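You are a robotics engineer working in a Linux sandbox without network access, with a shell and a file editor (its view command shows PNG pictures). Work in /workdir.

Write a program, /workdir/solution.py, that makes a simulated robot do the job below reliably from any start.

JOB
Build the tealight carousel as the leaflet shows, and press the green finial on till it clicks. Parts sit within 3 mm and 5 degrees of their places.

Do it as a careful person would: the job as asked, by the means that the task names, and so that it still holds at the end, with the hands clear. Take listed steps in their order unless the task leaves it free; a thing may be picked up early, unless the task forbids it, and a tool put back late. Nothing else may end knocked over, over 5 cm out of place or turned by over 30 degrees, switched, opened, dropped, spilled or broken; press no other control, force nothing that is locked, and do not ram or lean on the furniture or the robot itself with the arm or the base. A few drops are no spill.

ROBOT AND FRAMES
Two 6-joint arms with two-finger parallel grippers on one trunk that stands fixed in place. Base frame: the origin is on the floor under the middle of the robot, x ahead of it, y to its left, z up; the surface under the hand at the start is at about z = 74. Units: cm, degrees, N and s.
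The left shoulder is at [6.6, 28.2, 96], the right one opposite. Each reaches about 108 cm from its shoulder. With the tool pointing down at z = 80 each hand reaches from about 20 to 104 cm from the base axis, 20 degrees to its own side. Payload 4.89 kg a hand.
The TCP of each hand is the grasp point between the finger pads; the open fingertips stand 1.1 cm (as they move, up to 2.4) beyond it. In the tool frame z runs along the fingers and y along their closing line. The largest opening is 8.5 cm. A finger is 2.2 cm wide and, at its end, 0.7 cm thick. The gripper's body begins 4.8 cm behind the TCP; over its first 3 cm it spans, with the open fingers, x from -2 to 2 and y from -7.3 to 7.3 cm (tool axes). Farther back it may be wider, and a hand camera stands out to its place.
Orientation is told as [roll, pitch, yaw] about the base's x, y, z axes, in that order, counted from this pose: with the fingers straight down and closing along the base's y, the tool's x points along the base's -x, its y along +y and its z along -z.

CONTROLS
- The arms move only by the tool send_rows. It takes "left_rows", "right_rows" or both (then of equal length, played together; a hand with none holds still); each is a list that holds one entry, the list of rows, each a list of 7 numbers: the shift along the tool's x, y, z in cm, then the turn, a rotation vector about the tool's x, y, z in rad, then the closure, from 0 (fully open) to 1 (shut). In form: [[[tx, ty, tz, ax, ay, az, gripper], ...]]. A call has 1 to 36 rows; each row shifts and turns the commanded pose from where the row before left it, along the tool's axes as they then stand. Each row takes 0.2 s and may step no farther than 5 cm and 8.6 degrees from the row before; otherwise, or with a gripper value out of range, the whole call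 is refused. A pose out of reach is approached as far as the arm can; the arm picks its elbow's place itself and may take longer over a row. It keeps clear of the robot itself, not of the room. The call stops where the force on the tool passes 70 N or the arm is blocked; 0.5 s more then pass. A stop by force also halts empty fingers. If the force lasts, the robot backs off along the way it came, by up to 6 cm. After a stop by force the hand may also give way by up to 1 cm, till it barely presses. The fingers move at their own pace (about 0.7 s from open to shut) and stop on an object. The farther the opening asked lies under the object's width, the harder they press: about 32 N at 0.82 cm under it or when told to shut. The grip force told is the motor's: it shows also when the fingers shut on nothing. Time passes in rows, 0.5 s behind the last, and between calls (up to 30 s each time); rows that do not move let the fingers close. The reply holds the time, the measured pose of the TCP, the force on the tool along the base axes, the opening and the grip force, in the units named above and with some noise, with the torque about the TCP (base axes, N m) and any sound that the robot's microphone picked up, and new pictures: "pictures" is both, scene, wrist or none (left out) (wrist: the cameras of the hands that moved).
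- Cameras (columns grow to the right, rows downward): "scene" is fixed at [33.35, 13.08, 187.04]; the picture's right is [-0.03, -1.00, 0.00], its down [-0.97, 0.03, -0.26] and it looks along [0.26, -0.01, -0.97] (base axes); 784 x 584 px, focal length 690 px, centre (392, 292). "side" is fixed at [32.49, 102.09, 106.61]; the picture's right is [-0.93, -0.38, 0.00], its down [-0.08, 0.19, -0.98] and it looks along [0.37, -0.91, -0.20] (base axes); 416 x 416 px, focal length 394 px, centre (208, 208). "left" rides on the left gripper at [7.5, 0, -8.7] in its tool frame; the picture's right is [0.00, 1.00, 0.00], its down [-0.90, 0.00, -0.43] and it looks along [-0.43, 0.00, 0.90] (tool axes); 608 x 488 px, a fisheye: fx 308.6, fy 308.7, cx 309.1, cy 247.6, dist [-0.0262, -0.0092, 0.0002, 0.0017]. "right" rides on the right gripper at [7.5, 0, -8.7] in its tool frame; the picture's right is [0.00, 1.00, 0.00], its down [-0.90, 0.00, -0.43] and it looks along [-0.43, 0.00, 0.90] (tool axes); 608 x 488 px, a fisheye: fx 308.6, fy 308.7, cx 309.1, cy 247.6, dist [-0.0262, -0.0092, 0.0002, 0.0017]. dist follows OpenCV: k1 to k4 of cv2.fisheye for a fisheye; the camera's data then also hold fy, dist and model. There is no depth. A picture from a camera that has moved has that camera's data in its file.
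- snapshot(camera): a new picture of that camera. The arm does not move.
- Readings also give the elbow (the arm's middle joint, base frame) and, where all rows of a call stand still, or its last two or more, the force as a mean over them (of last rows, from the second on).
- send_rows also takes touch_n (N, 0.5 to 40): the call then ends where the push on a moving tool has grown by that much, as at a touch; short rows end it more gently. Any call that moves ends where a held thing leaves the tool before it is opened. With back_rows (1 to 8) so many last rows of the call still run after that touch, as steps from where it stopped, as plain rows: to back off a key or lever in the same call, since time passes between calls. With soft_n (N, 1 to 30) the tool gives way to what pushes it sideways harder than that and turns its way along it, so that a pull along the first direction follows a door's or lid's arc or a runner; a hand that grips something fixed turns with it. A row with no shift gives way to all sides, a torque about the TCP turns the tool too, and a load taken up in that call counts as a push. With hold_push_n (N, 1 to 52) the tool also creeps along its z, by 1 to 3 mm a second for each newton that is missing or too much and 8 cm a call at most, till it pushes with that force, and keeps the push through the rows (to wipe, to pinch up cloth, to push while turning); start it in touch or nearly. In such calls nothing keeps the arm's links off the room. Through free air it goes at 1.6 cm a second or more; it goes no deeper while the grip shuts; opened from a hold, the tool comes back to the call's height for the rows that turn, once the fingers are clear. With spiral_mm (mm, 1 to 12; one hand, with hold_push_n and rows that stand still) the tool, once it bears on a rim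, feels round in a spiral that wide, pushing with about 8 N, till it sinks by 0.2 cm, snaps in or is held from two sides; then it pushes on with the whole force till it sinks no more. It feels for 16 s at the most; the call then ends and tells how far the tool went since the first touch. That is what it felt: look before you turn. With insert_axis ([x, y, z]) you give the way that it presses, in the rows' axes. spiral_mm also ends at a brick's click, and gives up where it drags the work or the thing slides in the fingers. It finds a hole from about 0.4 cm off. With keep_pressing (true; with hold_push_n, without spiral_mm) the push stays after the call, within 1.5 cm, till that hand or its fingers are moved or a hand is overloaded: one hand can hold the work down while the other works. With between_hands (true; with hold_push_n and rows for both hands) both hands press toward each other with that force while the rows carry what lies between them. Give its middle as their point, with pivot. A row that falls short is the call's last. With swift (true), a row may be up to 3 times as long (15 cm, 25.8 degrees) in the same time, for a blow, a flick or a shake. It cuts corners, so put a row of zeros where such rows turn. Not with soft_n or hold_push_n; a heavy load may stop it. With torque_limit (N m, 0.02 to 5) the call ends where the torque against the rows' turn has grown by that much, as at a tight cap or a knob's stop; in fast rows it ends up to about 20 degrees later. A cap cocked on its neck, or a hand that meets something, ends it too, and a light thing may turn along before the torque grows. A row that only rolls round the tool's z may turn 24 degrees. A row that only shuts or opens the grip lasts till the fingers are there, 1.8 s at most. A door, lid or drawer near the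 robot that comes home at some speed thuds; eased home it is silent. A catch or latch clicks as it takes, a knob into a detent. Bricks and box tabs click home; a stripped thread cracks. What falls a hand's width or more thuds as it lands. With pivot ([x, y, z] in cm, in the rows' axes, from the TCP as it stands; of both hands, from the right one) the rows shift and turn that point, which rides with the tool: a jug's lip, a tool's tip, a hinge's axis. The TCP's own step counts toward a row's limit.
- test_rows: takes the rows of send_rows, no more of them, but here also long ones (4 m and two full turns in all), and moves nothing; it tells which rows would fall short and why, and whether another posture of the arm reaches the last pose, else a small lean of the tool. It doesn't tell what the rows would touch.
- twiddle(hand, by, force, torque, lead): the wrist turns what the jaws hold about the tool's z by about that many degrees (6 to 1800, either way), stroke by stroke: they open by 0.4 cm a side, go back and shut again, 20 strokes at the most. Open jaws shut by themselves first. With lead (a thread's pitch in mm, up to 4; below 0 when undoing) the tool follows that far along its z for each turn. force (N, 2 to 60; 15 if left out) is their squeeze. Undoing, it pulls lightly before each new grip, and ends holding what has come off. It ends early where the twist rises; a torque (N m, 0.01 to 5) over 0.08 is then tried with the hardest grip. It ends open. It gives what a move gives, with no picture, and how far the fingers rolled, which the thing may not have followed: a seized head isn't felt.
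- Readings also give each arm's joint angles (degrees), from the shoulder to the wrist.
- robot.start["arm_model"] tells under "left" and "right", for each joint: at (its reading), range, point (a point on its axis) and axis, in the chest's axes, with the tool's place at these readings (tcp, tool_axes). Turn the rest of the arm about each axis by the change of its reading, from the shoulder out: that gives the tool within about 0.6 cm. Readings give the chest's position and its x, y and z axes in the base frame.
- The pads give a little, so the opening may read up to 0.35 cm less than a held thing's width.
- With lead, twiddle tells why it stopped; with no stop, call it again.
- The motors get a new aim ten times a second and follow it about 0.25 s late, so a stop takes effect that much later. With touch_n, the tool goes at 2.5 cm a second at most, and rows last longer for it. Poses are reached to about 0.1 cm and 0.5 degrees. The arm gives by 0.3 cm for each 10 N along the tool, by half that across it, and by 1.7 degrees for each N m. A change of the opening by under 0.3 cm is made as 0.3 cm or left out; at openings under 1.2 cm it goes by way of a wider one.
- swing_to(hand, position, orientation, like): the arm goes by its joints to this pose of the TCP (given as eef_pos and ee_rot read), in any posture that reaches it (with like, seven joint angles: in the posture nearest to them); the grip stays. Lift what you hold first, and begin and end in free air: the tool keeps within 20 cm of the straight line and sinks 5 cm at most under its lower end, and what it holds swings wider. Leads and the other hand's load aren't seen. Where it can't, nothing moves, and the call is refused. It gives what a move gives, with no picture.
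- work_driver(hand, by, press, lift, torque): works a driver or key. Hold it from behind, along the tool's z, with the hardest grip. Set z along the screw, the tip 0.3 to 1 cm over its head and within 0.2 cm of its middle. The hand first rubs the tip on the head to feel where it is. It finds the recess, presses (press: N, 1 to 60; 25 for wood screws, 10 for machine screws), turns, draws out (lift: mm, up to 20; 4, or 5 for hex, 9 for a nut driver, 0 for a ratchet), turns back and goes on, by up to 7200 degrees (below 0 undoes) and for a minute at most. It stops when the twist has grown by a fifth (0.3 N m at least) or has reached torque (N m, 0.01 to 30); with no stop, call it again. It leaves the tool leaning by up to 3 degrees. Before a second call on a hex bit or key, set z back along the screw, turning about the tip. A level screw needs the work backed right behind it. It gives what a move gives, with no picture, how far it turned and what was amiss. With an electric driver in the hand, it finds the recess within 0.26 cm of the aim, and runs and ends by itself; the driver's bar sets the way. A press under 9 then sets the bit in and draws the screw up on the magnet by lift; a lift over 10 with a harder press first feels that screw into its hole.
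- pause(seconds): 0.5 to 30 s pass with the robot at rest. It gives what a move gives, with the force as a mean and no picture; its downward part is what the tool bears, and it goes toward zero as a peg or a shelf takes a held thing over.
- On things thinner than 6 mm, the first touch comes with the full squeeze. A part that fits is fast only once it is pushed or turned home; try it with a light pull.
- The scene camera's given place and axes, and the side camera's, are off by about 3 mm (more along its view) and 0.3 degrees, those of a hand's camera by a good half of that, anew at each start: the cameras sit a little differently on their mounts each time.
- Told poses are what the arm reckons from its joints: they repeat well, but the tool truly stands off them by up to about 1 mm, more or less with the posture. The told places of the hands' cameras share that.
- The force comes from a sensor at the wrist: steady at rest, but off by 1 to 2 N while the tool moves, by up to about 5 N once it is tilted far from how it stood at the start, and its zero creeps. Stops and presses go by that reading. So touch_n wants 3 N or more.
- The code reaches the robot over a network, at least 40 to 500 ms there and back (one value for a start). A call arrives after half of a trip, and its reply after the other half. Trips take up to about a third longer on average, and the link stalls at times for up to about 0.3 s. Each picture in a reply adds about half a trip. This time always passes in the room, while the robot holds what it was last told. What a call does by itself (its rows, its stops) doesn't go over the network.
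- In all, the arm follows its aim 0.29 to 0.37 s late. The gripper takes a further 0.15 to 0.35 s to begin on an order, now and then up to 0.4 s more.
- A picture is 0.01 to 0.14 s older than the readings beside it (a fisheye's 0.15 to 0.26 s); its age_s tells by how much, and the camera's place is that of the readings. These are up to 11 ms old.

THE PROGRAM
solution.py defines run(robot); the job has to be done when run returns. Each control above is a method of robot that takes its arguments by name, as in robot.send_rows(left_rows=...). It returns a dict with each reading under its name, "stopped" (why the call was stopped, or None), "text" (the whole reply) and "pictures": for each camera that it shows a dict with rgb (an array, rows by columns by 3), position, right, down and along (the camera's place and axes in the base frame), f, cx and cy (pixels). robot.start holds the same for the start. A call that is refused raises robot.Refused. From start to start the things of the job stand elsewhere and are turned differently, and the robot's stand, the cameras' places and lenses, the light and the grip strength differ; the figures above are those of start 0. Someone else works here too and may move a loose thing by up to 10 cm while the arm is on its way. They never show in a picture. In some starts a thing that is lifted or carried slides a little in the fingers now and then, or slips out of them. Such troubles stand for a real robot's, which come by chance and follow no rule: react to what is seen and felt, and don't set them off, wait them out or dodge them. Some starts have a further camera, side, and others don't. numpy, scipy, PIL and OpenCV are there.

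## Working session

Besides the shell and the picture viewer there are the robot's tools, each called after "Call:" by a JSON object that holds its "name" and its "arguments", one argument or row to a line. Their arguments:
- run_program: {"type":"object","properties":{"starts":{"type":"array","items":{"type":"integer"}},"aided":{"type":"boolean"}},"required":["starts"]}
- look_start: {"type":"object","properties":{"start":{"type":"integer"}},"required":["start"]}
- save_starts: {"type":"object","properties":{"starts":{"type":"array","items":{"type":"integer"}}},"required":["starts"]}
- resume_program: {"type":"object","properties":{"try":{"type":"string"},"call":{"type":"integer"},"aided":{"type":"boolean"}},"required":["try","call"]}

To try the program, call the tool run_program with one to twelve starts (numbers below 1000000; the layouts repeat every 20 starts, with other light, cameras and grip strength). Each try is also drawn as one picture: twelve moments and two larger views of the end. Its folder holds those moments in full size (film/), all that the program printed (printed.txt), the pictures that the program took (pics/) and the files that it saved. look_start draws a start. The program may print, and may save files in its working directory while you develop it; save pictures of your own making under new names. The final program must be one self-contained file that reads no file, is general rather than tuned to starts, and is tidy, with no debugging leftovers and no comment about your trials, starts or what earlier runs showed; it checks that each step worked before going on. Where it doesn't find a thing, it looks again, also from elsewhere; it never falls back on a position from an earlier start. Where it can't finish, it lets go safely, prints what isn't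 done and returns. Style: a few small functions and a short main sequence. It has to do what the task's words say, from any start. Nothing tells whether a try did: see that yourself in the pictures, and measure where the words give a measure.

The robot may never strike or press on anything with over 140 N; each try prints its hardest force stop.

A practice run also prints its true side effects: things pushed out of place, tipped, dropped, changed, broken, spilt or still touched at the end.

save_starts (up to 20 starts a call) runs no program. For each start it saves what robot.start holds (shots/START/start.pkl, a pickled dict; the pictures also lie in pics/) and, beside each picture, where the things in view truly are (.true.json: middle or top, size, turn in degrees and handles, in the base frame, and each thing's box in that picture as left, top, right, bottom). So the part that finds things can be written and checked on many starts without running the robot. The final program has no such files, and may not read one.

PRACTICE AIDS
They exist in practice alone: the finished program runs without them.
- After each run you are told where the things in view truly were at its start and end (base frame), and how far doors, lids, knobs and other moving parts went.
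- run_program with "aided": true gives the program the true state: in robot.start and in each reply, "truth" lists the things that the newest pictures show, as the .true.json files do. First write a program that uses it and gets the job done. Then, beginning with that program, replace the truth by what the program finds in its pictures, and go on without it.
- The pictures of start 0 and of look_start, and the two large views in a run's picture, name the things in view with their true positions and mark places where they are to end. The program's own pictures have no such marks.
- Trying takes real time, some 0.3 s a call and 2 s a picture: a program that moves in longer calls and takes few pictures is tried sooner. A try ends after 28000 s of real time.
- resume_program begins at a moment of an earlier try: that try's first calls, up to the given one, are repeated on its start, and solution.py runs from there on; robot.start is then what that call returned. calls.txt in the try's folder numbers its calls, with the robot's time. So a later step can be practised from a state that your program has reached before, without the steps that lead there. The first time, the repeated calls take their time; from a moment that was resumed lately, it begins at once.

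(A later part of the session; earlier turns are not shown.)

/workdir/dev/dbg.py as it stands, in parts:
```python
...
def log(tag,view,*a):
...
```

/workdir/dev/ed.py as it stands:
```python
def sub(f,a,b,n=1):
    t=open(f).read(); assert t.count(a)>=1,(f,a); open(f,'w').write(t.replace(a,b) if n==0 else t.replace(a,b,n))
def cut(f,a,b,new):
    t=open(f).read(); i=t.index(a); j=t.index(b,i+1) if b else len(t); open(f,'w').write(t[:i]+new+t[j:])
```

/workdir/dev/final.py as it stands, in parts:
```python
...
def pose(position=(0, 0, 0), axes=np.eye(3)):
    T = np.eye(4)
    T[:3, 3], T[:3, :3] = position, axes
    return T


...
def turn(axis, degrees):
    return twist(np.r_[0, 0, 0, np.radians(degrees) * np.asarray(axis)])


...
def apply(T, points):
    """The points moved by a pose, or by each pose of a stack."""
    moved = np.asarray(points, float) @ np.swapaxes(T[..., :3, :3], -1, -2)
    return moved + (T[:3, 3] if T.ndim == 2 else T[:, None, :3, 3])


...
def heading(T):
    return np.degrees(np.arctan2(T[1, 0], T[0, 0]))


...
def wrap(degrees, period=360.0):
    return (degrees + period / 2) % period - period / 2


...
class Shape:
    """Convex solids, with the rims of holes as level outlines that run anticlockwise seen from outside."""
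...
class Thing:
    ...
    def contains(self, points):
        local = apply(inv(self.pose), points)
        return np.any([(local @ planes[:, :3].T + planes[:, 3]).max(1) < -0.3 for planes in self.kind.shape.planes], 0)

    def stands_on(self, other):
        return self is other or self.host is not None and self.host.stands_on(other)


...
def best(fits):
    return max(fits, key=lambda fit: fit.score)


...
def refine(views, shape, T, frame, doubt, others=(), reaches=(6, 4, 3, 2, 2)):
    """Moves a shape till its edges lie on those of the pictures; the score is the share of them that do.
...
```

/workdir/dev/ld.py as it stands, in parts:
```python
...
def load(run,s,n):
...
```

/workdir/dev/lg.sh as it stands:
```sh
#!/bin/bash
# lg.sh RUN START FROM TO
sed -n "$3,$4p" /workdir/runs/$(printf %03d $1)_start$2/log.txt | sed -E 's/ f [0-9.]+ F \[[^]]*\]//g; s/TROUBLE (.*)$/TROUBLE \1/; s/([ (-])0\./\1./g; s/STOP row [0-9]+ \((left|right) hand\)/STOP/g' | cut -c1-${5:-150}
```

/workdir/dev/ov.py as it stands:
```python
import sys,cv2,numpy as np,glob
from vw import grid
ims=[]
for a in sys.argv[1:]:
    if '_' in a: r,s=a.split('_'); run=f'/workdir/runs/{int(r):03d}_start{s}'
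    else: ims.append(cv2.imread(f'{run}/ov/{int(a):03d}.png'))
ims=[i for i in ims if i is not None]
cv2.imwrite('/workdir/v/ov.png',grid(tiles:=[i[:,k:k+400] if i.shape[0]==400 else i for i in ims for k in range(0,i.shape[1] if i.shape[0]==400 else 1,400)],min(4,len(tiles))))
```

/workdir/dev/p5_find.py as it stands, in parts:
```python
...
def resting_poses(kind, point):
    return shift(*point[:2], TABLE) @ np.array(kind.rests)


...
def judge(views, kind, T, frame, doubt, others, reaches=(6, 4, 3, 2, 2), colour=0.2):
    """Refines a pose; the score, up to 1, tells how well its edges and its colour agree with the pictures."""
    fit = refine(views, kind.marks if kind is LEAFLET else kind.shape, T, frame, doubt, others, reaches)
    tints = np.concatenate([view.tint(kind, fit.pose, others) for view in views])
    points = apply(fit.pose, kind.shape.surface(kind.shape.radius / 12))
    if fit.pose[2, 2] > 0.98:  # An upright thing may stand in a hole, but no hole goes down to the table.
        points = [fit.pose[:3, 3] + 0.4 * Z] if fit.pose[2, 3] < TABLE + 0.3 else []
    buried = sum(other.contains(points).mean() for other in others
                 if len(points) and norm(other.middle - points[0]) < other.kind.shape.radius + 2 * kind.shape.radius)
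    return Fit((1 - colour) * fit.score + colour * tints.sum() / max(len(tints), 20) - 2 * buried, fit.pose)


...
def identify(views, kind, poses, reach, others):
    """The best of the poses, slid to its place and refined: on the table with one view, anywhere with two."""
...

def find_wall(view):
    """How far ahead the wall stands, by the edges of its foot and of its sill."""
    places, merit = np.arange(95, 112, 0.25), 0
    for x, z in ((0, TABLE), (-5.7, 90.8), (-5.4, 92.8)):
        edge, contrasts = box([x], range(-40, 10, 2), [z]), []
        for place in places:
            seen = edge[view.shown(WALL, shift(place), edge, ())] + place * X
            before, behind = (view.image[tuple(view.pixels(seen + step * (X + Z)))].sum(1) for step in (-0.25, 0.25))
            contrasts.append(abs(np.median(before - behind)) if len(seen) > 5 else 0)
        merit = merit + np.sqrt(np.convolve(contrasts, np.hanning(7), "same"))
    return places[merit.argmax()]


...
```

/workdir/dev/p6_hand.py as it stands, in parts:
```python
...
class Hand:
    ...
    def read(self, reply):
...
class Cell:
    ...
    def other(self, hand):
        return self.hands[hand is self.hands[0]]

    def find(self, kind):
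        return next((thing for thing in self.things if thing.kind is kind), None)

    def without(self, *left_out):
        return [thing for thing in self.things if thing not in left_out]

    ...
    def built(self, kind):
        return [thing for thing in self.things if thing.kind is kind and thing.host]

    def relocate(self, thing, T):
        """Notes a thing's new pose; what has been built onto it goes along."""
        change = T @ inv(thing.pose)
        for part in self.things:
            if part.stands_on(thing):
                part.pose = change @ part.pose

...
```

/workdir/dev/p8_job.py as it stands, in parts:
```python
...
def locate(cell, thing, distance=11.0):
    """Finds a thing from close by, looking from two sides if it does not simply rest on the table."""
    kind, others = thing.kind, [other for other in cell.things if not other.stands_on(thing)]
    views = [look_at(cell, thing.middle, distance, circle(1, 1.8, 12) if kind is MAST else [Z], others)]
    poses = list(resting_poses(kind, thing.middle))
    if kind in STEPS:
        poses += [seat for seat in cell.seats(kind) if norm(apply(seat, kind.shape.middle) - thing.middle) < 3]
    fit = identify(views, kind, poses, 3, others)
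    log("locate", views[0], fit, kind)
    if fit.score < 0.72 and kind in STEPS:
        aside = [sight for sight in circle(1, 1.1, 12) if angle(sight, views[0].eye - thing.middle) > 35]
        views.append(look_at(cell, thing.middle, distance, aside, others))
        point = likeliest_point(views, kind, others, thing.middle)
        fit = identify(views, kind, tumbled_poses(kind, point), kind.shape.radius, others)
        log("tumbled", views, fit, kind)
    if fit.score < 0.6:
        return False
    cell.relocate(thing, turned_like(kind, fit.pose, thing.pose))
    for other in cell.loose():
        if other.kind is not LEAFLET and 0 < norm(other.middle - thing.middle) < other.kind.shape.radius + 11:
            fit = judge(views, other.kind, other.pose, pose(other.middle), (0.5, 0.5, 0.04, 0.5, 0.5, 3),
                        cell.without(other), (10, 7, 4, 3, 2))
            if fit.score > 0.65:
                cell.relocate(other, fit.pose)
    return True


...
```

Call:
{"name": "run_program", "arguments": {
  "starts": [6,11,13,14,15,16,17,18,19]
}}

```text
start 6: the program ran to its end; ended at 1350 s after 581 calls; force stops 0; side effects: none; picture: runs/013_start6/film.png
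truly, at the start (base frame, cm): carousel base middle [69.1, 15.9, 76.0], turned -93.0 degrees; tealight middle [54.4, 11.7, 75.1], turned -178.0 degrees; tealight middle [43.3, 12.0, 75.1], turned -81.0 degrees; tealight middle [60.2, 34.2, 75.1], turned 119.0 degrees; tealight middle [49.7, 35.5, 75.1], turned 75.0 degrees; green mast middle [69.0, 37.1, 80.3], turned 91.0 degrees; brass spindle middle [83.9, 8.2, 77.5], turned -72.0 degrees; red hub middle [46.9, 2.1, 75.3], turned 71.0 degrees; wooden vane middle [47.7, -9.3, 75.1], turned 11.0 degrees; wooden vane middle [84.1, -9.5, 75.1], turned -91.0 degrees; wooden vane middle [58.6, -9.7, 75.1], turned 124.0 degrees; wooden vane middle [61.0, -24.1, 75.2], turned -75.0 degrees; wooden vane middle [63.9, -37.2, 75.1], turned -154.0 degrees; wooden vane middle [73.0, -26.0, 76.5], turned 0.0 degrees; green finial middle [52.9, -20.6, 74.9], turned 130.0 degrees; vane holder middle [67.2, -14.5, 75.4], turned -90.0 degrees
truly, at the end (base frame, cm): carousel base middle [69.1, 15.9, 76.0], turned -92.0 degrees; tealight middle [64.2, 11.5, 76.9], turned 178.0 degrees; tealight middle [73.6, 11.0, 76.9], turned -66.0 degrees; tealight middle [64.6, 20.7, 76.9], turned 98.0 degrees; tealight middle [73.9, 20.4, 76.9], turned 71.0 degrees; green mast middle [69.1, 15.9, 81.5], turned 75.0 degrees; brass spindle middle [69.1, 15.9, 89.0], turned -72.0 degrees; red hub middle [69.1, 15.9, 90.0], turned 87.0 degrees; wooden vane middle [63.3, 13.0, 91.0], turned -153.0 degrees; wooden vane middle [74.5, 12.3, 91.0], turned -33.0 degrees; wooden vane middle [68.8, 9.4, 91.0], turned -93.0 degrees; wooden vane middle [69.5, 22.3, 91.0], turned 87.0 degrees; wooden vane middle [74.9, 18.8, 91.0], turned 27.0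 degrees; wooden vane middle [63.7, 19.4, 91.0], turned 147.0 degrees; green finial middle [69.1, 15.9, 93.1], turned 18.0 degrees; pink tablet middle [36.9, -52.0, 79.0], turned -90.0 degrees
Trouble: the tealight slipped out of the left hand.
Trouble: the tealight slipped out of the left hand.
Trouble: the finial is not where it was.
The carousel is built, and the finial has clicked on.

start 11: the program ran to its end; ended at 1406 s after 573 calls; force stops 0; side effects: none; picture: runs/013_start11/film.png
truly, at the start (base frame, cm): carousel base middle [66.3, 18.7, 76.0], turned -87.0 degrees; tealight middle [64.6, 51.8, 75.1], turned -115.0 degrees; tealight middle [40.8, 18.3, 75.1], turned -157.0 degrees; tealight middle [53.5, 3.8, 75.1], turned 126.0 degrees; tealight middle [37.6, 38.1, 75.1], turned 167.0 degrees; green mast middle [67.9, 40.7, 80.3], turned 81.0 degrees; brass spindle middle [58.4, 34.7, 77.5], turned -171.0 degrees; red hub middle [47.1, 31.1, 75.3], turned -89.0 degrees; wooden vane middle [39.9, 1.0, 75.1], turned 14.0 degrees; wooden vane middle [69.0, -0.7, 76.5], turned 6.0 degrees; wooden vane middle [51.0, -21.4, 75.1], turned -106.0 degrees; wooden vane middle [84.9, -17.0, 75.1], turned -9.0 degrees; wooden vane middle [64.7, -33.7, 75.1], turned 164.0 degrees; wooden vane middle [56.5, -27.3, 75.1], turned -102.0 degrees; green finial middle [88.6, 14.9, 74.9], turned -51.0 degrees; vane holder middle [63.9, -8.2, 75.4], turned -84.0 degrees
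truly, at the end (base frame, cm): carousel base middle [66.3, 18.7, 76.0], turned -87.0 degrees; tealight middle [70.7, 23.6, 76.9], turned -141.0 degrees; tealight middle [61.4, 23.1, 76.9], turned -152.0 degrees; tealight middle [61.9, 13.8, 76.9], turned 145.0 degrees; tealight middle [71.2, 14.3, 76.9], turned 139.0 degrees; green mast middle [66.3, 18.7, 81.5], turned 65.0 degrees; brass spindle middle [66.3, 18.7, 89.0], turned 173.0 degrees; red hub middle [66.3, 18.7, 90.0], turned -87.0 degrees; wooden vane middle [66.6, 12.3, 91.0], turned -87.0 degrees; wooden vane middle [71.8, 22.2, 91.0], turned 33.0 degrees; wooden vane middle [60.6, 21.7, 91.0], turned 153.0 degrees; wooden vane middle [72.0, 15.8, 91.0], turned -27.0 degrees; wooden vane middle [66.0, 25.2, 91.0], turned 93.0 degrees; wooden vane middle [60.9, 15.2, 91.0], turned -147.0 degrees; green finial middle [66.3, 18.7, 93.1], turned -162.0 degrees; pink tablet middle [31.9, -47.0, 79.0], turned -90.0 degrees
Trouble: the tealight slipped out of the left hand.
Trouble: the vane slipped out of the right hand.
The carousel is built, and the finial has clicked on.

start 13: the program ran to its end; ended at 1072 s after 543 calls; force stops 0; side effects: none; picture: runs/013_start13/film.png
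truly, at the start (base frame, cm): carousel base middle [65.0, 11.2, 76.0], turned -91.0 degrees; tealight middle [64.3, 48.6, 75.1], turned -71.0 degrees; tealight middle [56.1, 35.5, 75.1], turned -155.0 degrees; tealight middle [80.3, -2.0, 75.1], turned -123.0 degrees; tealight middle [36.6, 25.0, 75.1], turned -7.0 degrees; green mast middle [71.7, 31.7, 80.3], turned 93.0 degrees; brass spindle middle [62.3, 28.3, 77.5], turned 64.0 degrees; red hub middle [42.9, 17.3, 75.3], turned -21.0 degrees; wooden vane middle [53.7, -14.8, 75.1], turned -123.0 degrees; wooden vane middle [50.1, 1.1, 75.1], turned 77.0 degrees; wooden vane middle [74.3, -14.1, 75.1], turned 82.0 degrees; wooden vane middle [43.0, -25.4, 75.1], turned -139.0 degrees; wooden vane middle [70.5, -34.2, 75.1], turned -114.0 degrees; wooden vane middle [40.0, -7.1, 75.1], turned 157.0 degrees; green finial middle [69.5, -10.0, 74.9], turned 149.0 degrees; vane holder middle [62.2, -19.5, 75.4], turned -90.0 degrees
truly, at the end (base frame, cm): carousel base middle [65.0, 11.2, 76.0], turned -91.0 degrees; tealight middle [69.6, 6.5, 76.9], turned -103.0 degrees; tealight middle [60.4, 15.9, 76.9], turned -169.0 degrees; tealight middle [60.3, 6.6, 76.9], turned -123.0 degrees; tealight middle [69.7, 15.8, 76.9], turned -9.0 degrees; green mast middle [65.0, 11.2, 81.5], turned 78.0 degrees; brass spindle middle [65.0, 11.2, 89.0], turned 50.0 degrees; red hub middle [64.9, 11.2, 90.0], turned -31.0 degrees; wooden vane middle [64.9, 4.8, 91.0], turned -91.0 degrees; wooden vane middle [70.5, 7.9, 91.0], turned -31.0 degrees; wooden vane middle [70.6, 14.4, 91.0], turned 29.0 degrees; wooden vane middle [65.0, 17.7, 91.0], turned 89.0 degrees; wooden vane middle [59.4, 14.5, 91.0], turned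 149.0 degrees; wooden vane middle [59.3, 8.1, 91.0], turned -151.0 degrees; green finial middle [65.0, 11.2, 93.1], turned -90.0 degrees; pink tablet middle [31.9, -57.0, 79.0], turned -90.0 degrees
The carousel is built, and the finial has clicked on.

start 14: the program ran to its end; ended at 1287 s after 572 calls; force stops 0; side effects: none; picture: runs/013_start14/film.png
truly, at the start (base frame, cm): carousel base middle [67.9, 13.5, 76.0], turned -90.0 degrees; tealight middle [63.5, 39.8, 75.1], turned -70.0 degrees; tealight middle [67.0, 32.0, 75.1], turned -156.0 degrees; tealight middle [50.5, 16.7, 75.1], turned -20.0 degrees; tealight middle [60.6, 48.0, 75.1], turned 57.0 degrees; green mast middle [74.1, 37.7, 80.3], turned 88.0 degrees; brass spindle middle [62.0, 26.3, 77.5], turned -149.0 degrees; red hub middle [59.1, -7.1, 75.3], turned -70.0 degrees; wooden vane middle [88.3, 5.3, 75.1], turned -135.0 degrees; wooden vane middle [50.1, 7.6, 75.1], turned -179.0 degrees; wooden vane middle [81.9, -5.4, 75.1], turned -57.0 degrees; wooden vane middle [44.0, -9.4, 75.1], turned -120.0 degrees; wooden vane middle [49.6, -5.3, 75.1], turned 87.0 degrees; wooden vane middle [84.5, -28.9, 75.1], turned -133.0 degrees; green finial middle [55.6, -34.6, 74.9], turned 49.0 degrees; vane holder middle [67.2, -14.5, 75.4], turned -90.0 degrees
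truly, at the end (base frame, cm): carousel base middle [67.9, 13.5, 76.0], turned -90.0 degrees; tealight middle [72.5, 18.1, 76.9], turned -84.0 degrees; tealight middle [63.2, 18.2, 76.9], turned -176.0 degrees; tealight middle [72.6, 8.8, 76.9], turned -23.0 degrees; tealight middle [63.2, 8.8, 76.9], turned 31.0 degrees; green mast middle [67.9, 13.5, 81.5], turned 73.0 degrees; brass spindle middle [67.9, 13.5, 89.0], turned -165.0 degrees; red hub middle [67.9, 13.5, 90.0], turned -59.0 degrees; wooden vane middle [71.2, 8.0, 91.0], turned -59.0 degrees; wooden vane middle [74.3, 13.6, 91.0], turned 1.0 degrees; wooden vane middle [64.8, 7.8, 91.0], turned -119.0 degrees; wooden vane middle [64.6, 19.0, 91.0], turned 121.0 degrees; wooden vane middle [71.0, 19.1, 91.0], turned 61.0 degrees; wooden vane middle [61.5, 13.4, 91.0], turned -179.0 degrees; green finial middle [67.9, 13.5, 93.1], turned -76.0 degrees; pink tablet middle [36.9, -52.0, 79.0], turned -90.0 degrees
Trouble: the tealight is not where it was.
The carousel is built, and the finial has clicked on.

start 15: the program ran to its end; ended at 1288 s after 587 calls; force stops 0; side effects: none; picture: runs/013_start15/film.png
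truly, at the start (base frame, cm): carousel base middle [65.9, 15.3, 76.0], turned 15.0 degrees; tealight middle [42.0, 24.7, 75.1], turned 57.0 degrees; tealight middle [61.0, 41.2, 75.1], turned -98.0 degrees; tealight middle [46.9, 16.5, 75.1], turned 176.0 degrees; tealight middle [50.5, 50.5, 75.1], turned -95.0 degrees; green mast middle [69.4, 40.2, 80.3], turned 75.0 degrees; brass spindle middle [61.0, 35.5, 77.5], turned -173.0 degrees; red hub middle [47.4, -6.9, 75.3], turned 171.0 degrees; wooden vane middle [68.0, -3.0, 76.5], turned 0.0 degrees; wooden vane middle [44.6, -29.6, 75.1], turned -168.0 degrees; wooden vane middle [85.8, -8.1, 75.1], turned 143.0 degrees; wooden vane middle [33.8, 8.0, 75.1], turned 141.0 degrees; wooden vane middle [35.1, -3.0, 75.1], turned 149.0 degrees; wooden vane middle [74.0, -27.7, 75.1], turned 118.0 degrees; green finial middle [48.2, -15.1, 74.9], turned 41.0 degrees; vane holder middle [62.2, -14.5, 75.4], turned -90.0 degrees
truly, at the end (base frame, cm): carousel base middle [65.9, 15.3, 76.0], turned 15.0 degrees; tealight middle [69.2, 21.0, 76.9], turned 55.0 degrees; tealight middle [71.7, 12.0, 76.9], turned -127.0 degrees; tealight middle [60.2, 18.6, 76.9], turned -180.0 degrees; tealight middle [62.6, 9.7, 76.9], turned -146.0 degrees; green mast middle [65.9, 15.3, 81.5], turned 50.0 degrees; brass spindle middle [65.9, 15.3, 89.0], turned 172.0 degrees; red hub middle [65.9, 15.4, 90.0], turned -165.0 degrees; wooden vane middle [72.1, 17.0, 91.0], turned 15.0 degrees; wooden vane middle [61.3, 19.9, 91.0], turned 135.0 degrees; wooden vane middle [70.4, 10.8, 91.0], turned -45.0 degrees; wooden vane middle [64.2, 9.1, 91.0], turned -105.0 degrees; wooden vane middle [59.6, 13.7, 91.0], turned -165.0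 degrees; wooden vane middle [67.6, 21.6, 91.0], turned 75.0 degrees; green finial middle [65.9, 15.3, 93.1], turned -10.0 degrees; pink tablet middle [31.9, -52.0, 79.0], turned -90.0 degrees
Trouble: the vane slipped out of the left hand.
Trouble: the finial slipped out of the right hand.
The carousel is built, and the finial has clicked on.

start 16: the program ran to its end; ended at 1424 s after 639 calls; force stops 0; side effects: none; picture: runs/013_start16/film.png
truly, at the start (base frame, cm): carousel base middle [72.9, 3.5, 76.0], turned -90.0 degrees; tealight middle [63.2, 37.1, 75.1], turned 42.0 degrees; tealight middle [56.3, 19.7, 75.1], turned -161.0 degrees; tealight middle [71.6, 38.6, 75.1], turned -27.0 degrees; tealight middle [68.9, 18.8, 75.1], turned 150.0 degrees; green mast middle [77.9, 29.3, 80.3], turned 87.0 degrees; brass spindle middle [85.1, 18.5, 77.5], turned -148.0 degrees; red hub middle [52.2, -18.8, 75.3], turned 65.0 degrees; wooden vane middle [54.4, -0.2, 75.1], turned -42.0 degrees; wooden vane middle [79.8, -13.2, 75.1], turned 31.0 degrees; wooden vane middle [57.9, -32.5, 75.1], turned -8.0 degrees; wooden vane middle [88.1, -11.4, 75.1], turned 65.0 degrees; wooden vane middle [58.2, -10.4, 75.1], turned -12.0 degrees; wooden vane middle [87.5, -35.4, 75.1], turned 95.0 degrees; green finial middle [87.5, -0.9, 74.9], turned 52.0 degrees; vane holder middle [72.2, -24.5, 75.4], turned -90.0 degrees
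truly, at the end (base frame, cm): carousel base middle [72.9, 3.5, 76.0], turned -90.0 degrees; tealight middle [68.2, -1.1, 76.9], turned -3.0 degrees; tealight middle [77.6, -1.1, 76.9], turned -176.0 degrees; tealight middle [77.5, 8.2, 76.9], turned -53.0 degrees; tealight middle [68.3, 8.2, 76.9], turned 141.0 degrees; green mast middle [72.9, 3.5, 81.5], turned 74.0 degrees; brass spindle middle [72.9, 3.5, 89.0], turned -179.0 degrees; red hub middle [72.9, 3.5, 90.0], turned 90.0 degrees; wooden vane middle [67.3, 6.7, 91.0], turned 150.0 degrees; wooden vane middle [78.5, 0.3, 91.0], turned -30.0 degrees; wooden vane middle [73.0, -3.0, 91.0], turned -90.0 degrees; wooden vane middle [72.9, 9.9, 91.0], turned 90.0 degrees; wooden vane middle [78.5, 6.7, 91.0], turned 30.0 degrees; wooden vane middle [67.4, 0.2, 91.0], turned -150.0 degrees; green finial middle [72.9, 3.5, 93.1], turned -147.0 degrees; pink tablet middle [41.9, -62.0, 79.0], turned -90.0 degrees
Trouble: the tealight is not where it was.
Trouble: the spindle slipped out of the left hand.
Trouble: the vane slipped out of the right hand.
Trouble: the finial cannot be reached.
Trouble: the vane is not where it was.
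Trouble: the vane does not sit right.
Trouble: the vane does not sit right.
The carousel is built, and the finial has clicked on.

start 17: the program ran to its end; ended at 1093 s after 553 calls; force stops 0; side effects: none; picture: runs/013_start17/film.png
truly, at the start (base frame, cm): carousel base middle [62.7, 10.7, 76.0], turned -89.0 degrees; tealight middle [72.7, 39.3, 75.1], turned 110.0 degrees; tealight middle [53.5, 27.9, 75.1], turned -138.0 degrees; tealight middle [39.0, 18.7, 75.1], turned 171.0 degrees; tealight middle [63.3, 44.8, 75.1], turned -126.0 degrees; green mast middle [61.3, 32.3, 80.3], turned 87.0 degrees; brass spindle middle [48.9, 22.5, 77.5], turned 18.0 degrees; red hub middle [43.6, 6.8, 75.3], turned -61.0 degrees; wooden vane middle [43.7, -28.0, 75.1], turned -142.0 degrees; wooden vane middle [45.6, -16.3, 75.1], turned 152.0 degrees; wooden vane middle [78.2, -30.8, 75.1], turned -51.0 degrees; wooden vane middle [67.1, -41.7, 75.1], turned 170.0 degrees; wooden vane middle [74.3, -17.5, 75.1], turned -114.0 degrees; wooden vane middle [56.2, -14.1, 75.1], turned 78.0 degrees; green finial middle [45.7, -4.3, 74.9], turned -178.0 degrees; vane holder middle [62.2, -19.5, 75.4], turned -90.0 degrees
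truly, at the end (base frame, cm): carousel base middle [62.7, 10.7, 76.0], turned -89.0 degrees; tealight middle [67.4, 6.1, 76.9], turned 79.0 degrees; tealight middle [58.0, 15.3, 76.9], turned -153.0 degrees; tealight middle [67.3, 15.5, 76.9], turned 142.0 degrees; tealight middle [58.2, 6.0, 76.9], turned -170.0 degrees; green mast middle [62.7, 10.7, 81.5], turned 63.0 degrees; brass spindle middle [62.7, 10.7, 89.0], turned 13.0 degrees; red hub middle [62.7, 10.7, 90.0], turned -58.0 degrees; wooden vane middle [66.2, 5.2, 91.0], turned -58.0 degrees; wooden vane middle [59.7, 5.0, 91.0], turned -118.0 degrees; wooden vane middle [59.3, 16.1, 91.0], turned 122.0 degrees; wooden vane middle [56.3, 10.4, 91.0], turned -178.0 degrees; wooden vane middle [65.7, 16.4, 91.0], turned 62.0 degrees; wooden vane middle [69.2, 10.9, 91.0], turned 2.0 degrees; green finial middle [62.7, 10.7, 93.1], turned 122.0 degrees; pink tablet middle [31.9, -57.0, 79.0], turned -90.0 degrees
Trouble: the tealight is not where it was.
The carousel is built, and the finial has clicked on.

start 18: the program ran to its end; ended at 1477 s after 629 calls; force stops 0; side effects: none; picture: runs/013_start18/film.png
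truly, at the start (base frame, cm): carousel base middle [69.7, 8.2, 76.0], turned -88.0 degrees; tealight middle [40.1, 26.6, 75.1], turned -137.0 degrees; tealight middle [48.5, 28.8, 75.1], turned -79.0 degrees; tealight middle [63.4, 30.5, 75.1], turned 100.0 degrees; tealight middle [59.6, 23.0, 75.1], turned -90.0 degrees; green mast middle [74.9, 36.6, 80.3], turned 78.0 degrees; brass spindle middle [76.5, 21.0, 77.5], turned 68.0 degrees; red hub middle [49.6, 0.4, 75.3], turned 57.0 degrees; wooden vane middle [44.2, 11.9, 75.1], turned 137.0 degrees; wooden vane middle [56.9, -9.2, 75.1], turned 85.0 degrees; wooden vane middle [80.6, -9.8, 75.1], turned 89.0 degrees; wooden vane middle [82.2, -22.4, 75.1], turned -29.0 degrees; wooden vane middle [41.9, -16.0, 75.1], turned -105.0 degrees; wooden vane middle [56.2, -23.9, 75.1], turned -74.0 degrees; green finial middle [84.9, -41.5, 74.9], turned 112.0 degrees; vane holder middle [67.2, -19.5, 75.4], turned -90.0 degrees
truly, at the end (base frame, cm): carousel base middle [69.7, 8.2, 76.0], turned -88.0 degrees; tealight middle [64.8, 12.7, 76.9], turned -150.0 degrees; tealight middle [74.1, 13.0, 76.9], turned -103.0 degrees; tealight middle [65.2, 3.4, 76.9], turned 103.0 degrees; tealight middle [74.5, 3.7, 76.9], turned -100.0 degrees; green mast middle [69.7, 8.2, 81.5], turned 53.0 degrees; brass spindle middle [69.7, 8.2, 89.0], turned 55.0 degrees; red hub middle [69.7, 8.2, 90.0], turned 61.0 degrees; wooden vane middle [63.3, 8.1, 91.0], turned -179.0 degrees; wooden vane middle [73.0, 2.6, 91.0], turned -59.0 degrees; wooden vane middle [72.9, 13.8, 91.0], turned 61.0 degrees; wooden vane middle [76.2, 8.2, 91.0], turned 1.0 degrees; wooden vane middle [66.4, 13.7, 91.0], turned 121.0 degrees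; wooden vane middle [66.5, 2.6, 91.0], turned -119.0 degrees; green finial middle [69.7, 8.2, 93.1], turned 140.0 degrees; pink tablet middle [36.9, -57.0, 79.0], turned -90.0 degrees
Trouble: the tealight slipped out of the left hand.
Trouble: the tealight slipped out of the left hand.
Trouble: the finial slipped out of the left hand.
The carousel is built, and the finial has clicked on.

start 19: the program ran to its end; ended at 1149 s after 570 calls; force stops 0; side effects: none; picture: runs/013_start19/film.png
truly, at the start (base frame, cm): carousel base middle [62.9, 8.5, 76.0], turned -90.0 degrees; tealight middle [60.9, 30.9, 75.1], turned -18.0 degrees; tealight middle [58.1, 23.1, 75.1], turned -152.0 degrees; tealight middle [45.9, 16.2, 75.1], turned -26.0 degrees; tealight middle [52.6, 35.1, 75.1], turned -132.0 degrees; green mast middle [70.0, 29.2, 80.3], turned 86.0 degrees; brass spindle middle [47.5, 22.9, 77.5], turned 165.0 degrees; red hub middle [75.7, -39.3, 75.3], turned -174.0 degrees; wooden vane middle [44.3, 6.6, 75.1], turned 75.0 degrees; wooden vane middle [36.6, -14.2, 75.1], turned -44.0 degrees; wooden vane middle [51.3, -9.3, 75.1], turned -15.0 degrees; wooden vane middle [81.2, -1.3, 75.1], turned -34.0 degrees; wooden vane middle [81.2, -25.5, 75.1], turned -55.0 degrees; wooden vane middle [49.0, -22.4, 75.1], turned 111.0 degrees; green finial middle [48.2, -5.2, 74.9], turned 165.0 degrees; vane holder middle [62.2, -19.5, 75.4], turned -90.0 degrees
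truly, at the end (base frame, cm): carousel base middle [62.9, 8.5, 76.0], turned -90.0 degrees; tealight middle [58.2, 3.8, 76.9], turned -48.0 degrees; tealight middle [58.2, 13.2, 76.9], turned -165.0 degrees; tealight middle [67.6, 13.2, 76.9], turned -25.0 degrees; tealight middle [67.6, 3.8, 76.9], turned -151.0 degrees; green mast middle [62.9, 8.5, 81.5], turned 63.0 degrees; brass spindle middle [62.9, 8.5, 89.0], turned 157.0 degrees; red hub middle [62.9, 8.5, 90.0], turned -120.0 degrees; wooden vane middle [59.7, 2.9, 91.0], turned -120.0 degrees; wooden vane middle [59.7, 14.0, 91.0], turned 120.0 degrees; wooden vane middle [69.4, 8.5, 91.0], turned 0.0 degrees; wooden vane middle [66.2, 2.9, 91.0], turned -60.0 degrees; wooden vane middle [56.5, 8.4, 91.0], turned -180.0 degrees; wooden vane middle [66.1, 14.1, 91.0], turned 60.0 degrees; green finial middle [62.9, 8.5, 93.1], turned -75.0 degrees; pink tablet middle [31.9, -57.0, 79.0], turned -90.0 degrees
Trouble: the left hand did not get hold of the tealight.
The carousel is built, and the finial has clicked on.
```

```bash
cd /workdir/dev; python st.py 13; L=../runs/013_start16/log.txt; n=$(grep -n "finial cannot be reached" $L | head -1 | cut -d: -f1); ./lg.sh 13 16 $((n-3)) $((n+48)) 110 | grep -v "measure base\|measure tealight"
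```

```text
tealight 36 stop -0.18 0.01 0.06 seated 0.00 0.00 0.00 SHORT []
mast 9 stop 0.06 0.10 0.17 seated -0.00 0.00 -0.00 SHORT []
spindle 9 stop 0.02 0.10 0.17 seated 0.00 0.00 0.00 SHORT []
hub 9 stop -0.04 0.03 0.05 seated -0.00 0.00 -0.00 SHORT []
vane 54 stop -0.10 -0.04 0.04 seated -0.00 0.00 -0.00 SHORT []
finial 9 stop -0.06 0.01 0.04 seated 0.00 0.00 0.00 SHORT []
slid tealight 14#58(.83 -.03 .02 4.2) 16#31(.79 -.11 .44 1.0) 18#61(.80 -.19 .20 -4.1)
slid finial 15#231(.91 .09 -.44 -.3)
slid noside 16#94
held finial .83 | held hub .94 | held mast .79 | held spindle .82 | held tealight .80 .61@13#12 | held vane .84 | locate base .92 | locate finial .94 -.36@18#229 | locate hub .92 | locate mast .73 .32@19#65 .33@14#63 | locate spindle .92 | locate tealight .94 -.06@14#50 .48@18#53 | locate vane .91 .58@16#288 | measure base .88 .61@16#274 | measure finial .90 .00@6#211 | measure hub .96 | measure mast .83 | measure spindle .88 | measure tealight .89 .00@14#43 .00@16#19 .00@17#19 | measure vane .89 .47@16#272 .59@16#276 | side base .85 | side hub .96 | side mast .85 | side spindle .95 .08@15#86 | tumbled finial .15 .15@18#230 | tumbled mast .47 .42@19#66 .52@14#64 | tumbled tealight .89 | tumbled vane .83
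237 seated .06 .06 -.00 | .5 1.3 .5
238 install finial 0 t=1208.3
239 locate finial .90 (86.46 -2.32 74.91) yaw 52.3 tilt 90.4
240 TROUBLE left t=1216.1 gap 1.51 at [ 33.  58. 106.] right t=1224.5 gap 8.53 at [87. -6. 90.] the finial can
242 measure vane .93 (74.59 4.40 91.27) yaw 30.0 tilt 1.6 d [-.02  .07  .04]
243 measure vane .93 (74.55 2.49 91.26) yaw -30.0 tilt 1.8 d [0.01 .04 .01]
244 measure vane .88 (72.98 5.34 91.27) yaw 89.7 tilt 2.1 d [-.06  .02  .03]
245 measure vane .90 (71.36 4.40 91.25) yaw 149.9 tilt 1.6 d [-.03 -.05 -.02]
246 measure vane .96 (71.37 2.51 91.25) yaw -150.2 tilt 1.5 d [ .02  .03 -.01]
247 measure vane .83 (72.96 1.59 91.25) yaw -90.3 tilt 1.9 d [ .17  .04 -.01]
248 install finial 0 t=1230.3
249 locate finial .91 (86.45 -2.31 74.90) yaw 52.9 tilt 90.4
250 pick 11.4 right w 1.78 final False tilt 45 in-part 135 at [86. -2. 75.]
251 measure finial .85 (86.45 -2.34 74.90) yaw 53.4 tilt 90.3 d [-.   -.04  .  ]
252 taken right t=1252.2 gap 1.8 err -.06 -.06 -.03 | .1 -.2 -.2
253 handover 2.6 left w 1.78 final True tilt 61 in-part 20 at [53. 19. 82.]
254 held finial .67 d .21 .04 -.22 | -.8 .7 -.8
255 taken left t=1281.7 gap 1.8 err .01 .01 .00 | .2 -.4 .2
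257 measure hub .83 (72.87 3.45 88.72) yaw 89.8 tilt .1 d [-.03 -.07  .04]
259 measure hub .83 (72.88 3.48 88.74) yaw 96.8 tilt .6 d [-.02  .09  .  ]
260 side hub .86 (72.90 3.51 88.72) yaw 96.8 tilt .6 d [ .02  .03 -.02]
261 held finial .88 d .08 -.00 -.35 | -.9 .9 -.3
262 in left t=1338.0 gap 1.76 STOP: touch a  -.02 -.02 .02 | -.0 .4 .2
263 measure finial .94 (72.85 3.55 91.80) yaw -150.7 tilt .2 d [-.03  .12  .21]
264 seated -.03 -.10 .00 | .4 -.2 -.7
265 press left t=1353.5 gap .0  -.04 .03 .05 | .0 .1 -.0 False
266 press left t=1354.7 gap .0  .01 -.01 .08 | -.1 .0 -.0 False
267 press left t=1355.8 gap .0  -.04 .03 .07 | -.2 .0 -.0 False
268 press left t=1357.1 gap .0 heard: snap  -.05 .01 .22 | -.2 .0 -.0 True
269 pressed left t=1360.7 gap .0  [' snap', '']
272 measure vane .47 (73.82 4.00 91.36) yaw 31.3 tilt 1.6 d [-.21 -1.19  .01]
273 TROUBLE left t=1365.1 gap 8.5 at [ 70.   1. 105.] right t=1328.8 gap 8.5 at [ 33. -58. 106.] the vane is n
276 measure vane .59 (74.18 1.86 91.34) yaw -24.1 tilt 1.8 d [-.53 -1.18  .  ]
277 TROUBLE left t=1369.7 gap 8.5 at [ 70.   1. 105.] right t=1328.8 gap 8.5 at [ 33. -58. 106.] the vane does
279 measure vane .66 (73.25 5.32 91.39) yaw 93.3 tilt 1.5 d [ 1.29  .04 -.01]
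280 TROUBLE left t=1375.9 gap 8.5 at [ 70.   1. 105.] right t=1328.8 gap 8.5 at [ 33. -58. 106.] the vane does
282 measure vane .87 (71.31 4.37 91.39) yaw 149.9 tilt 1.4 d [ .37  .58 -.02]
283 measure vane .83 (71.32 2.57 91.37) yaw -149.7 tilt 1.7 d [-.37  .59 -.01]
284 measure vane .82 (72.95 1.61 91.38) yaw -89.8 tilt 2.3 d [-.65 -.1   .04]
285 install vane 3 t=1383.2
286 locate vane .76 (72.91 5.28 91.38) yaw 90.5 tilt .8
287 install vane 4 t=1389.7
288 locate vane .58 (74.06 1.82 91.39) yaw -23.6 tilt .4
```

```bash
cd /workdir/dev; python ov.py 13_16 257 259 260 261 263 272 13_14 63 64 13_19 65 18_0 13_15 86 13_18 229 2>&1 | tail -1; ./lg.sh 13 14 62 70 110; ./lg.sh 13 18 226 236 110; grep -A3 -B6 "did not get hold" ../runs/013_start19/log.txt | cut -c1-150
```

```text
62 install mast 0 t=285.6
63 locate mast .33 (72.76 37.42 74.59) yaw -4.9 tilt 1.0
64 tumbled mast .52 (74.10 37.60 71.08) yaw 144.6 tilt .4
65 moved []
66 survey {}
67 locate mast .74 (74.13 37.49 74.62) yaw -3.6 tilt .6
68 pick .2 left w 2.2 final True tilt 1 in-part 0 at [74. 37. 75.]
69 measure mast .85 (74.15 37.49 74.60) yaw -1.0 tilt .9 d [ .    .02 -.02]
70 taken left t=321.6 gap 2.16 err -.03 .01 -.03 | -.2 -.1 .1
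226 measure vane .87 (70.63 9.70 91.26) yaw 60.6 tilt 1.8 d [ .07  .03 -.04]
227 measure vane .94 (70.67 6.51 91.26) yaw -59.6 tilt 1.5 d [-.05  .11 -.02]
228 install finial 0 t=1319.0
229 locate finial -.36 (65.45 -11.92 74.89) yaw 112.6 tilt 90.0
230 tumbled finial .15 (65.93 -5.14 91.78) yaw 136.3 tilt 56.7
231 moved []
232 survey {}
233 locate finial .95 (49.97 -1.23 74.86) yaw 100.5 tilt 89.9
234 pick 7.1 left w 1.78 final False tilt 0 in-part 90 at [50. -1. 75.]
235 measure finial .89 (49.98 -1.23 74.87) yaw 102.6 tilt 89.8 d [0.01 .   .01]
236 taken left t=1361.4 gap 1.75 err -.01 -.05 .05 | .2 -.4 .3
39 seated -0.02 -0.01 -0.00 | 0.2 -0.3 -1.8
40 install tealight 3 t=177.3
41 locate tealight 0.94 (52.57 35.02 74.05) yaw -1.5 tilt 0.0
42 pick 0.9 left w 3.8 final True tilt 0 in-part 0 at [53. 35. 74.]
43 measure tealight 0.84 (52.59 35.05 74.08) yaw -3.7 tilt 0.5 d [0.02 0.03 0.03]
44 missed left t=191.0 gap 3.43 f 0.1 F [-0.3, 0.1, 0.6] 
45 TROUBLE left t=194.4 gap 5.23 f 0.1 F [-0.7, 0.2, -0.4] at [53. 35. 82.] right t=165.1 gap 8.52 f 0.0 F [0.1, 0.6, 0.1] at [ 33. -58. 106.] the lef
46 measure base 0.94 (62.83 8.42 73.98) yaw 0.0 tilt 0.2 d [-0.05  0.01 -0.01]
47 measure tealight 0.98 (58.18 3.77 75.79) yaw -32.9 tilt 0.4 d [0.03 0.   0.01]
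48 measure tealight 0.98 (58.11 13.09 75.77) yaw -17.3 tilt 0.3 d [-0.   -0.02  0.01]
```

View /workdir/v/ov.png

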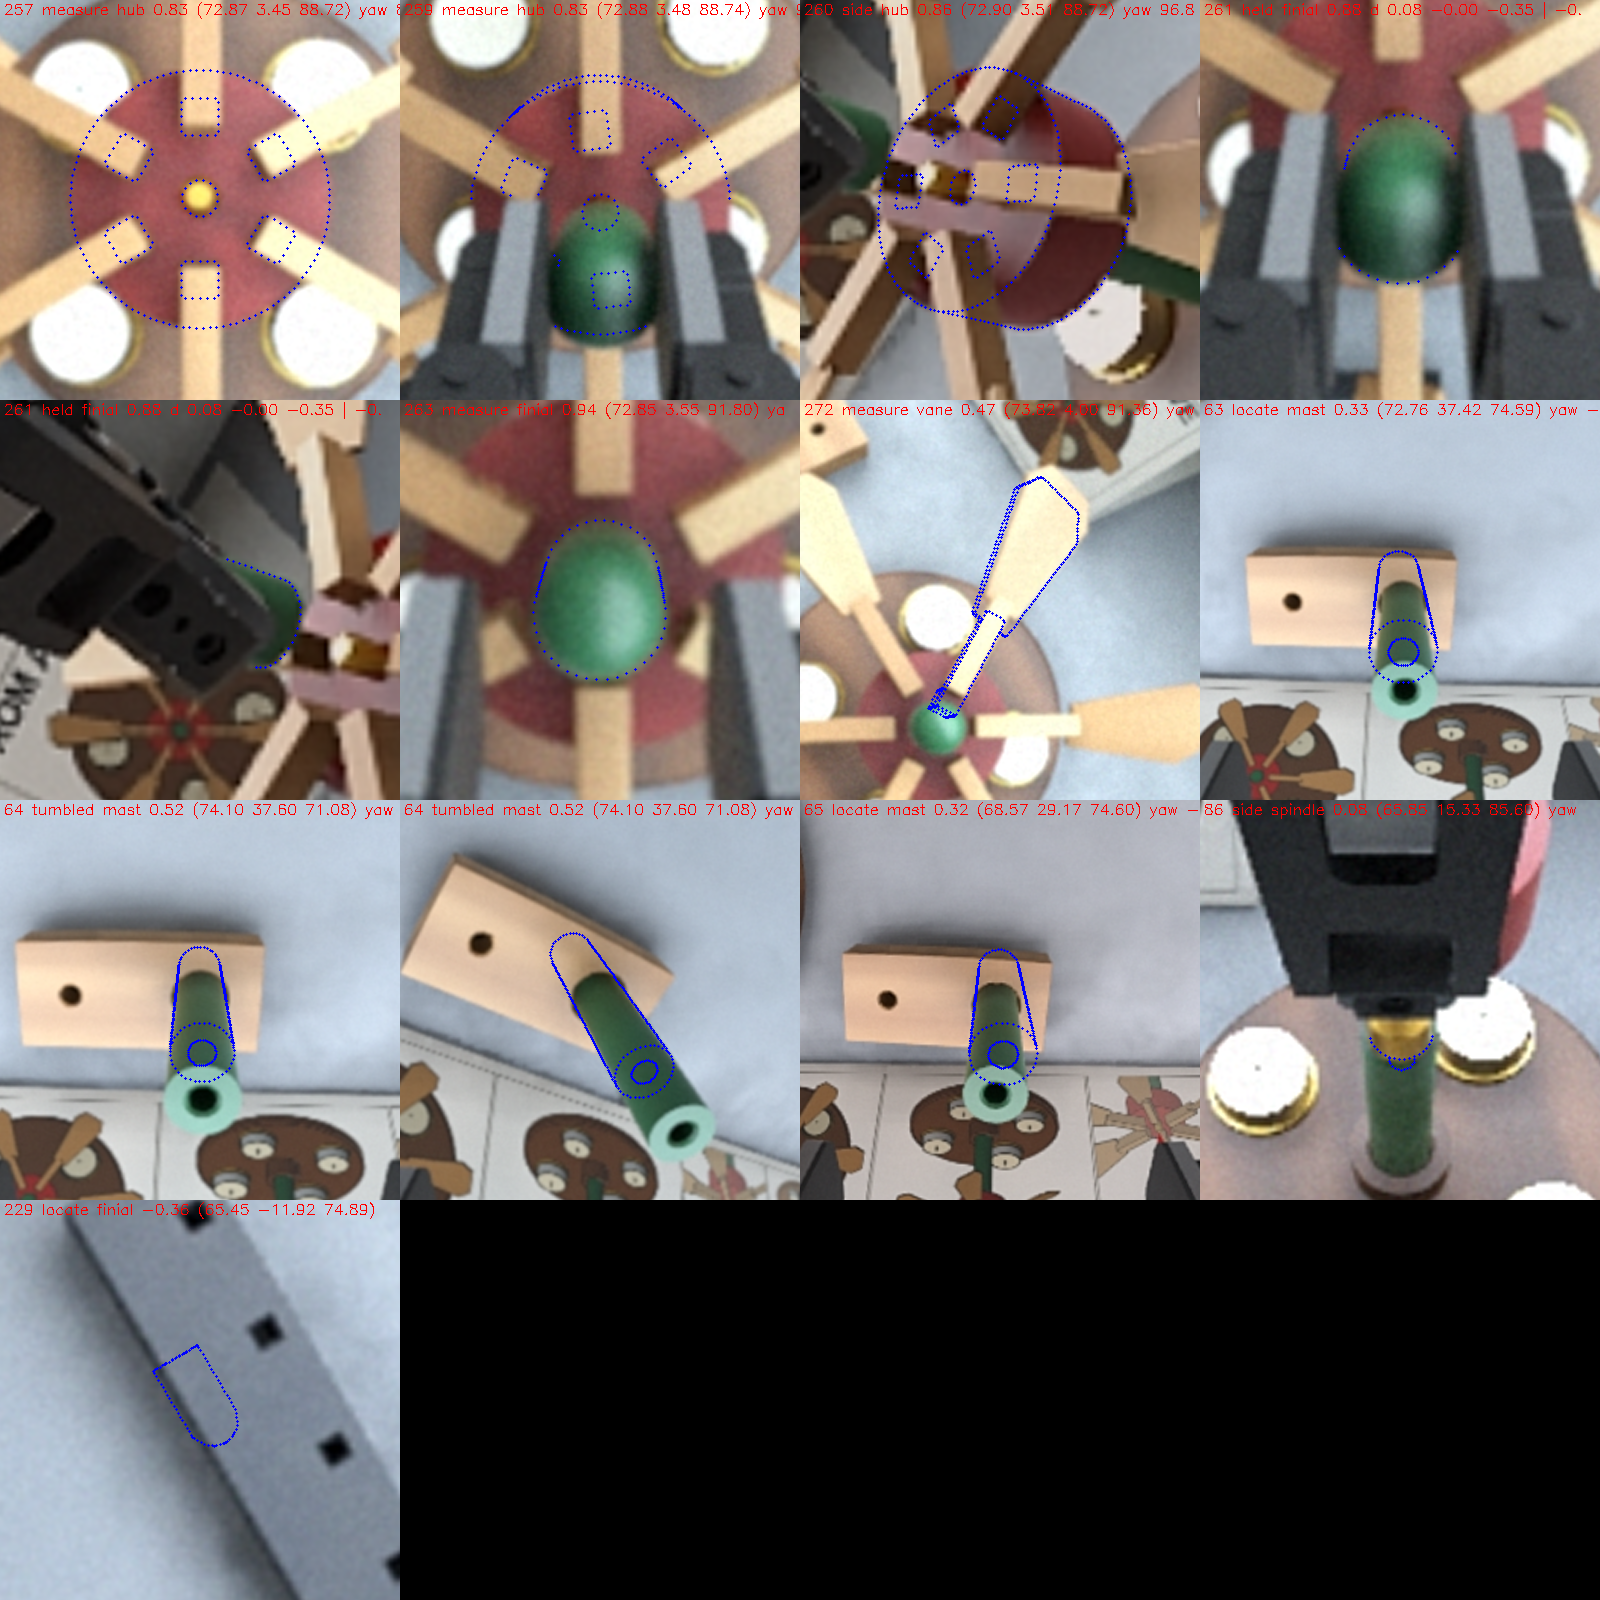

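```bash
cd /workdir/dev; python - <<'E'
from ed import *
sub('p5_find.py','''    if fit.pose[2, 2] > 0.98:  # An upright''','''    buried = np.mean(points[:, 2] < TABLE - 0.6)
    if fit.pose[2, 2] > 0.98:  # An upright''')
sub('p5_find.py','''    buried = sum(other.contains(points).mean() for other in others
                 if len''','''    buried += sum(other.contains(points).mean() for other in others
                  if len''')
sub('p8_job.py','''    kind, others = thing.kind, [other for other in cell.things if not other.stands_on(thing)]
    views = [look_at''','''    kind, others = thing.kind, [other for other in cell.things if not other.stands_on(thing) and other.kind is not LEAFLET]
    views = [look_at''')
sub('p5_find.py','def find_wall(view):','''def find_turn(view, hub, vanes, others):
    """By how much the hub has turned, as the vanes in it show."""
    shape = Shape([apply(inv(hub.pose) @ vane.pose, solid) for vane in vanes for solid in VANE.shape.solids[::2]], pitch=0.3)
    for yaws in ([0], range(-180, 180, 4)):
        fit = best(refine([view], shape, hub.pose @ turn(Z, yaw), hub.pose, (0.1, 0.1, 0.1, 0.5, 0.5, 3), others, (6, 4, 2))
                   for yaw in yaws)
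        print(round(fit.score,2), end=' ')  # DEBUG
        if fit.score > 0.6:
            return heading(inv(hub.pose) @ fit.pose)
    return 0.0


def find_wall(view):''')
E
cat > t16.py <<'E'
from ld import *
import sys,time
if 'mast' in sys.argv:
  for s in (6,11,13,14,15,16,17,18,19):
    for l in open(f'../runs/013_start{s}/log.txt'):
        if ' locate mast' in l:
            cell,view,hand=load(13,s,int(l.split()[0])); m=cell.find(MAST); others=[t for t in cell.without(m) if t.kind is not LEAFLET]
            f=identify([view],MAST,resting_poses(MAST,m.middle),3,others); print(s,l.split()[3],round(f.score,2),f.pose[:3,3])
else:
  rng=np.random.default_rng(0)
  for s in (16,13,6):
    L=open(f'../runs/013_start{s}/log.txt').read().split('\n')
    for i,l in enumerate(L):
        if ' measure hub' in l or ' measure base' in l and ' measure hub' not in L[i+1] and i>100:
            cell,view,hand=load(13,s,int(l.split()[0])); hub=cell.find(HUB); vanes=cell.built(VANE)
            if not vanes: continue
            print(s,l.split()[0],l.split()[2],len(vanes),end=': '); t=time.time()
            print(f'-> {find_turn(view,hub,vanes,cell.without(*vanes)):.1f}',end=' | ')
            if 'base' in l or rng.random()<.3:
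                y=rng.uniform(-180,180); cell.relocate(hub,hub.pose@turn(Z,-y)); print(f'-> err {wrap(find_turn(view,hub,vanes,cell.without(*vanes))-y):.1f} {time.time()-t:.0f}s',end='')
            print()
E
python t16.py mast; python t16.py
```

```text
6 0.77 0.77 [69.19 36.99 74.58]
11 0.77 0.77 [68.14 40.68 74.57]
13 0.72 0.73 [71.75 31.61 74.63]
14 0.33 0.76 [74.39 37.62 74.58]
14 0.74 0.75 [74.13 37.49 74.62]
15 0.73 0.73 [69.45 40.04 74.64]
16 0.73 0.73 [78.15 29.16 74.57]
17 0.73 0.73 [61.39 32.28 74.59]
18 0.75 0.75 [75.01 36.36 74.55]
19 0.32 0.78 [70.11 29.05 74.63]
19 0.74 0.79 [70.1  28.94 74.59]
16 138 hub 1: 0.83 -> 0.3 | 
16 140 hub 1: 0.83 -> -0.4 | 0.06 0.91 -> err -0.9 1s
16 155 hub 2: 0.85 -> 0.1 | 0.21 0.85 -> err 0.1 1s
16 157 hub 2: 0.8 -> -0.6 | 
16 172 hub 3: 0.73 -> -0.7 | 
16 174 hub 3: 0.88 -> 0.2 | 
16 189 base 4: 0.88 -> -0.5 | 0.18 0.88 -> err -0.6 2s
16 193 hub 4: 0.89 -> -0.7 | 
16 207 hub 4: 0.88 -> 0.6 | 
16 209 hub 4: 0.85 -> -0.3 | 0.09 0.86 -> err -0.3 2s
16 230 hub 5: 0.81 -> -1.1 | 0.08 0.81 -> err -1.1 2s
16 232 hub 5: 0.74 -> 0.5 | 0.07 0.82 -> err -59.4 2s
16 241 base 6: 0.78 -> 0.6 | 0.14 0.79 -> err 120.6 3s
16 257 hub 6: 0.83 -> 0.8 | 0.12 0.84 -> err -119.1 3s
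16 259 hub 6: 0.82 -> -1.1 | 0.15 0.85 -> err 58.9 2s
16 270 base 6: 0.12 0.8 -> 52.8 | 0.76 -> err -67.2 3s
16 274 base 5: 0.12 0.83 -> 51.9 | 0.18 0.83 -> err 51.9 5s
16 278 base 4: 0.12 0.84 -> -68.2 | 0.12 0.86 -> err -68.1 4s
16 281 base 3: 0.11 0.84 -> -70.4 | 0.13 0.84 -> err -70.3 4s
16 292 base 6: 0.64 -> 2.7 | 0.6 0.7 -> err -117.4 3s
13 117 hub 1: 0.85 -> 0.3 | 
13 119 hub 1: 0.97 -> 0.6 | 
13 134 hub 2: 0.72 -> 0.2 | 
13 136 hub 2: 0.69 -> 0.7 | 
13 153 hub 3: 0.82 -> 0.5 | 
13 155 hub 3: 0.78 -> 0.0 | 0.14 0.78 -> err 0.0 1s
13 170 hub 4: 0.71 -> 0.7 | 
13 172 hub 4: 0.71 -> -0.2 | 
13 187 hub 5: 0.66 -> -0.1 | 
13 189 hub 5: 0.6 -> 0.3 | 
13 204 hub 6: 0.6 -> -0.3 | 
13 206 hub 6: 0.63 -> -0.0 | 
13 218 base 6: 0.68 -> -0.8 | 0.1 0.79 -> err -60.9 3s
6 135 hub 1: 0.95 -> 0.2 | 
6 137 hub 1: 0.84 -> 0.2 | 
6 152 hub 2: 0.85 -> 0.2 | 
6 154 hub 2: 0.78 -> 0.1 | 
6 169 hub 3: 0.94 -> -0.2 | 
6 171 hub 3: 0.84 -> -0.1 | 0.14 0.85 -> err -0.1 1s
6 183 hub 4: 0.84 -> 0.2 | 0.72 -> err -119.8 0s
6 185 hub 4: 0.72 -> -0.0 | 
6 200 hub 5: 0.57 0.66 -> -60.1 | 0.09 0.66 -> err -60.1 4s
6 202 hub 5: 0.69 -> -0.4 | 0.68 -> err 59.7 0s
6 215 base 6: 0.77 -> -0.2 | 0.2 0.8 -> err 59.8 3s
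6 231 hub 6: 0.88 -> -0.3 | 
6 233 hub 6: 0.9 -> -1.2 | 
6 245 base 6: 0.85 -> -2.5 | 0.23 0.85 -> err -2.5 3s
```

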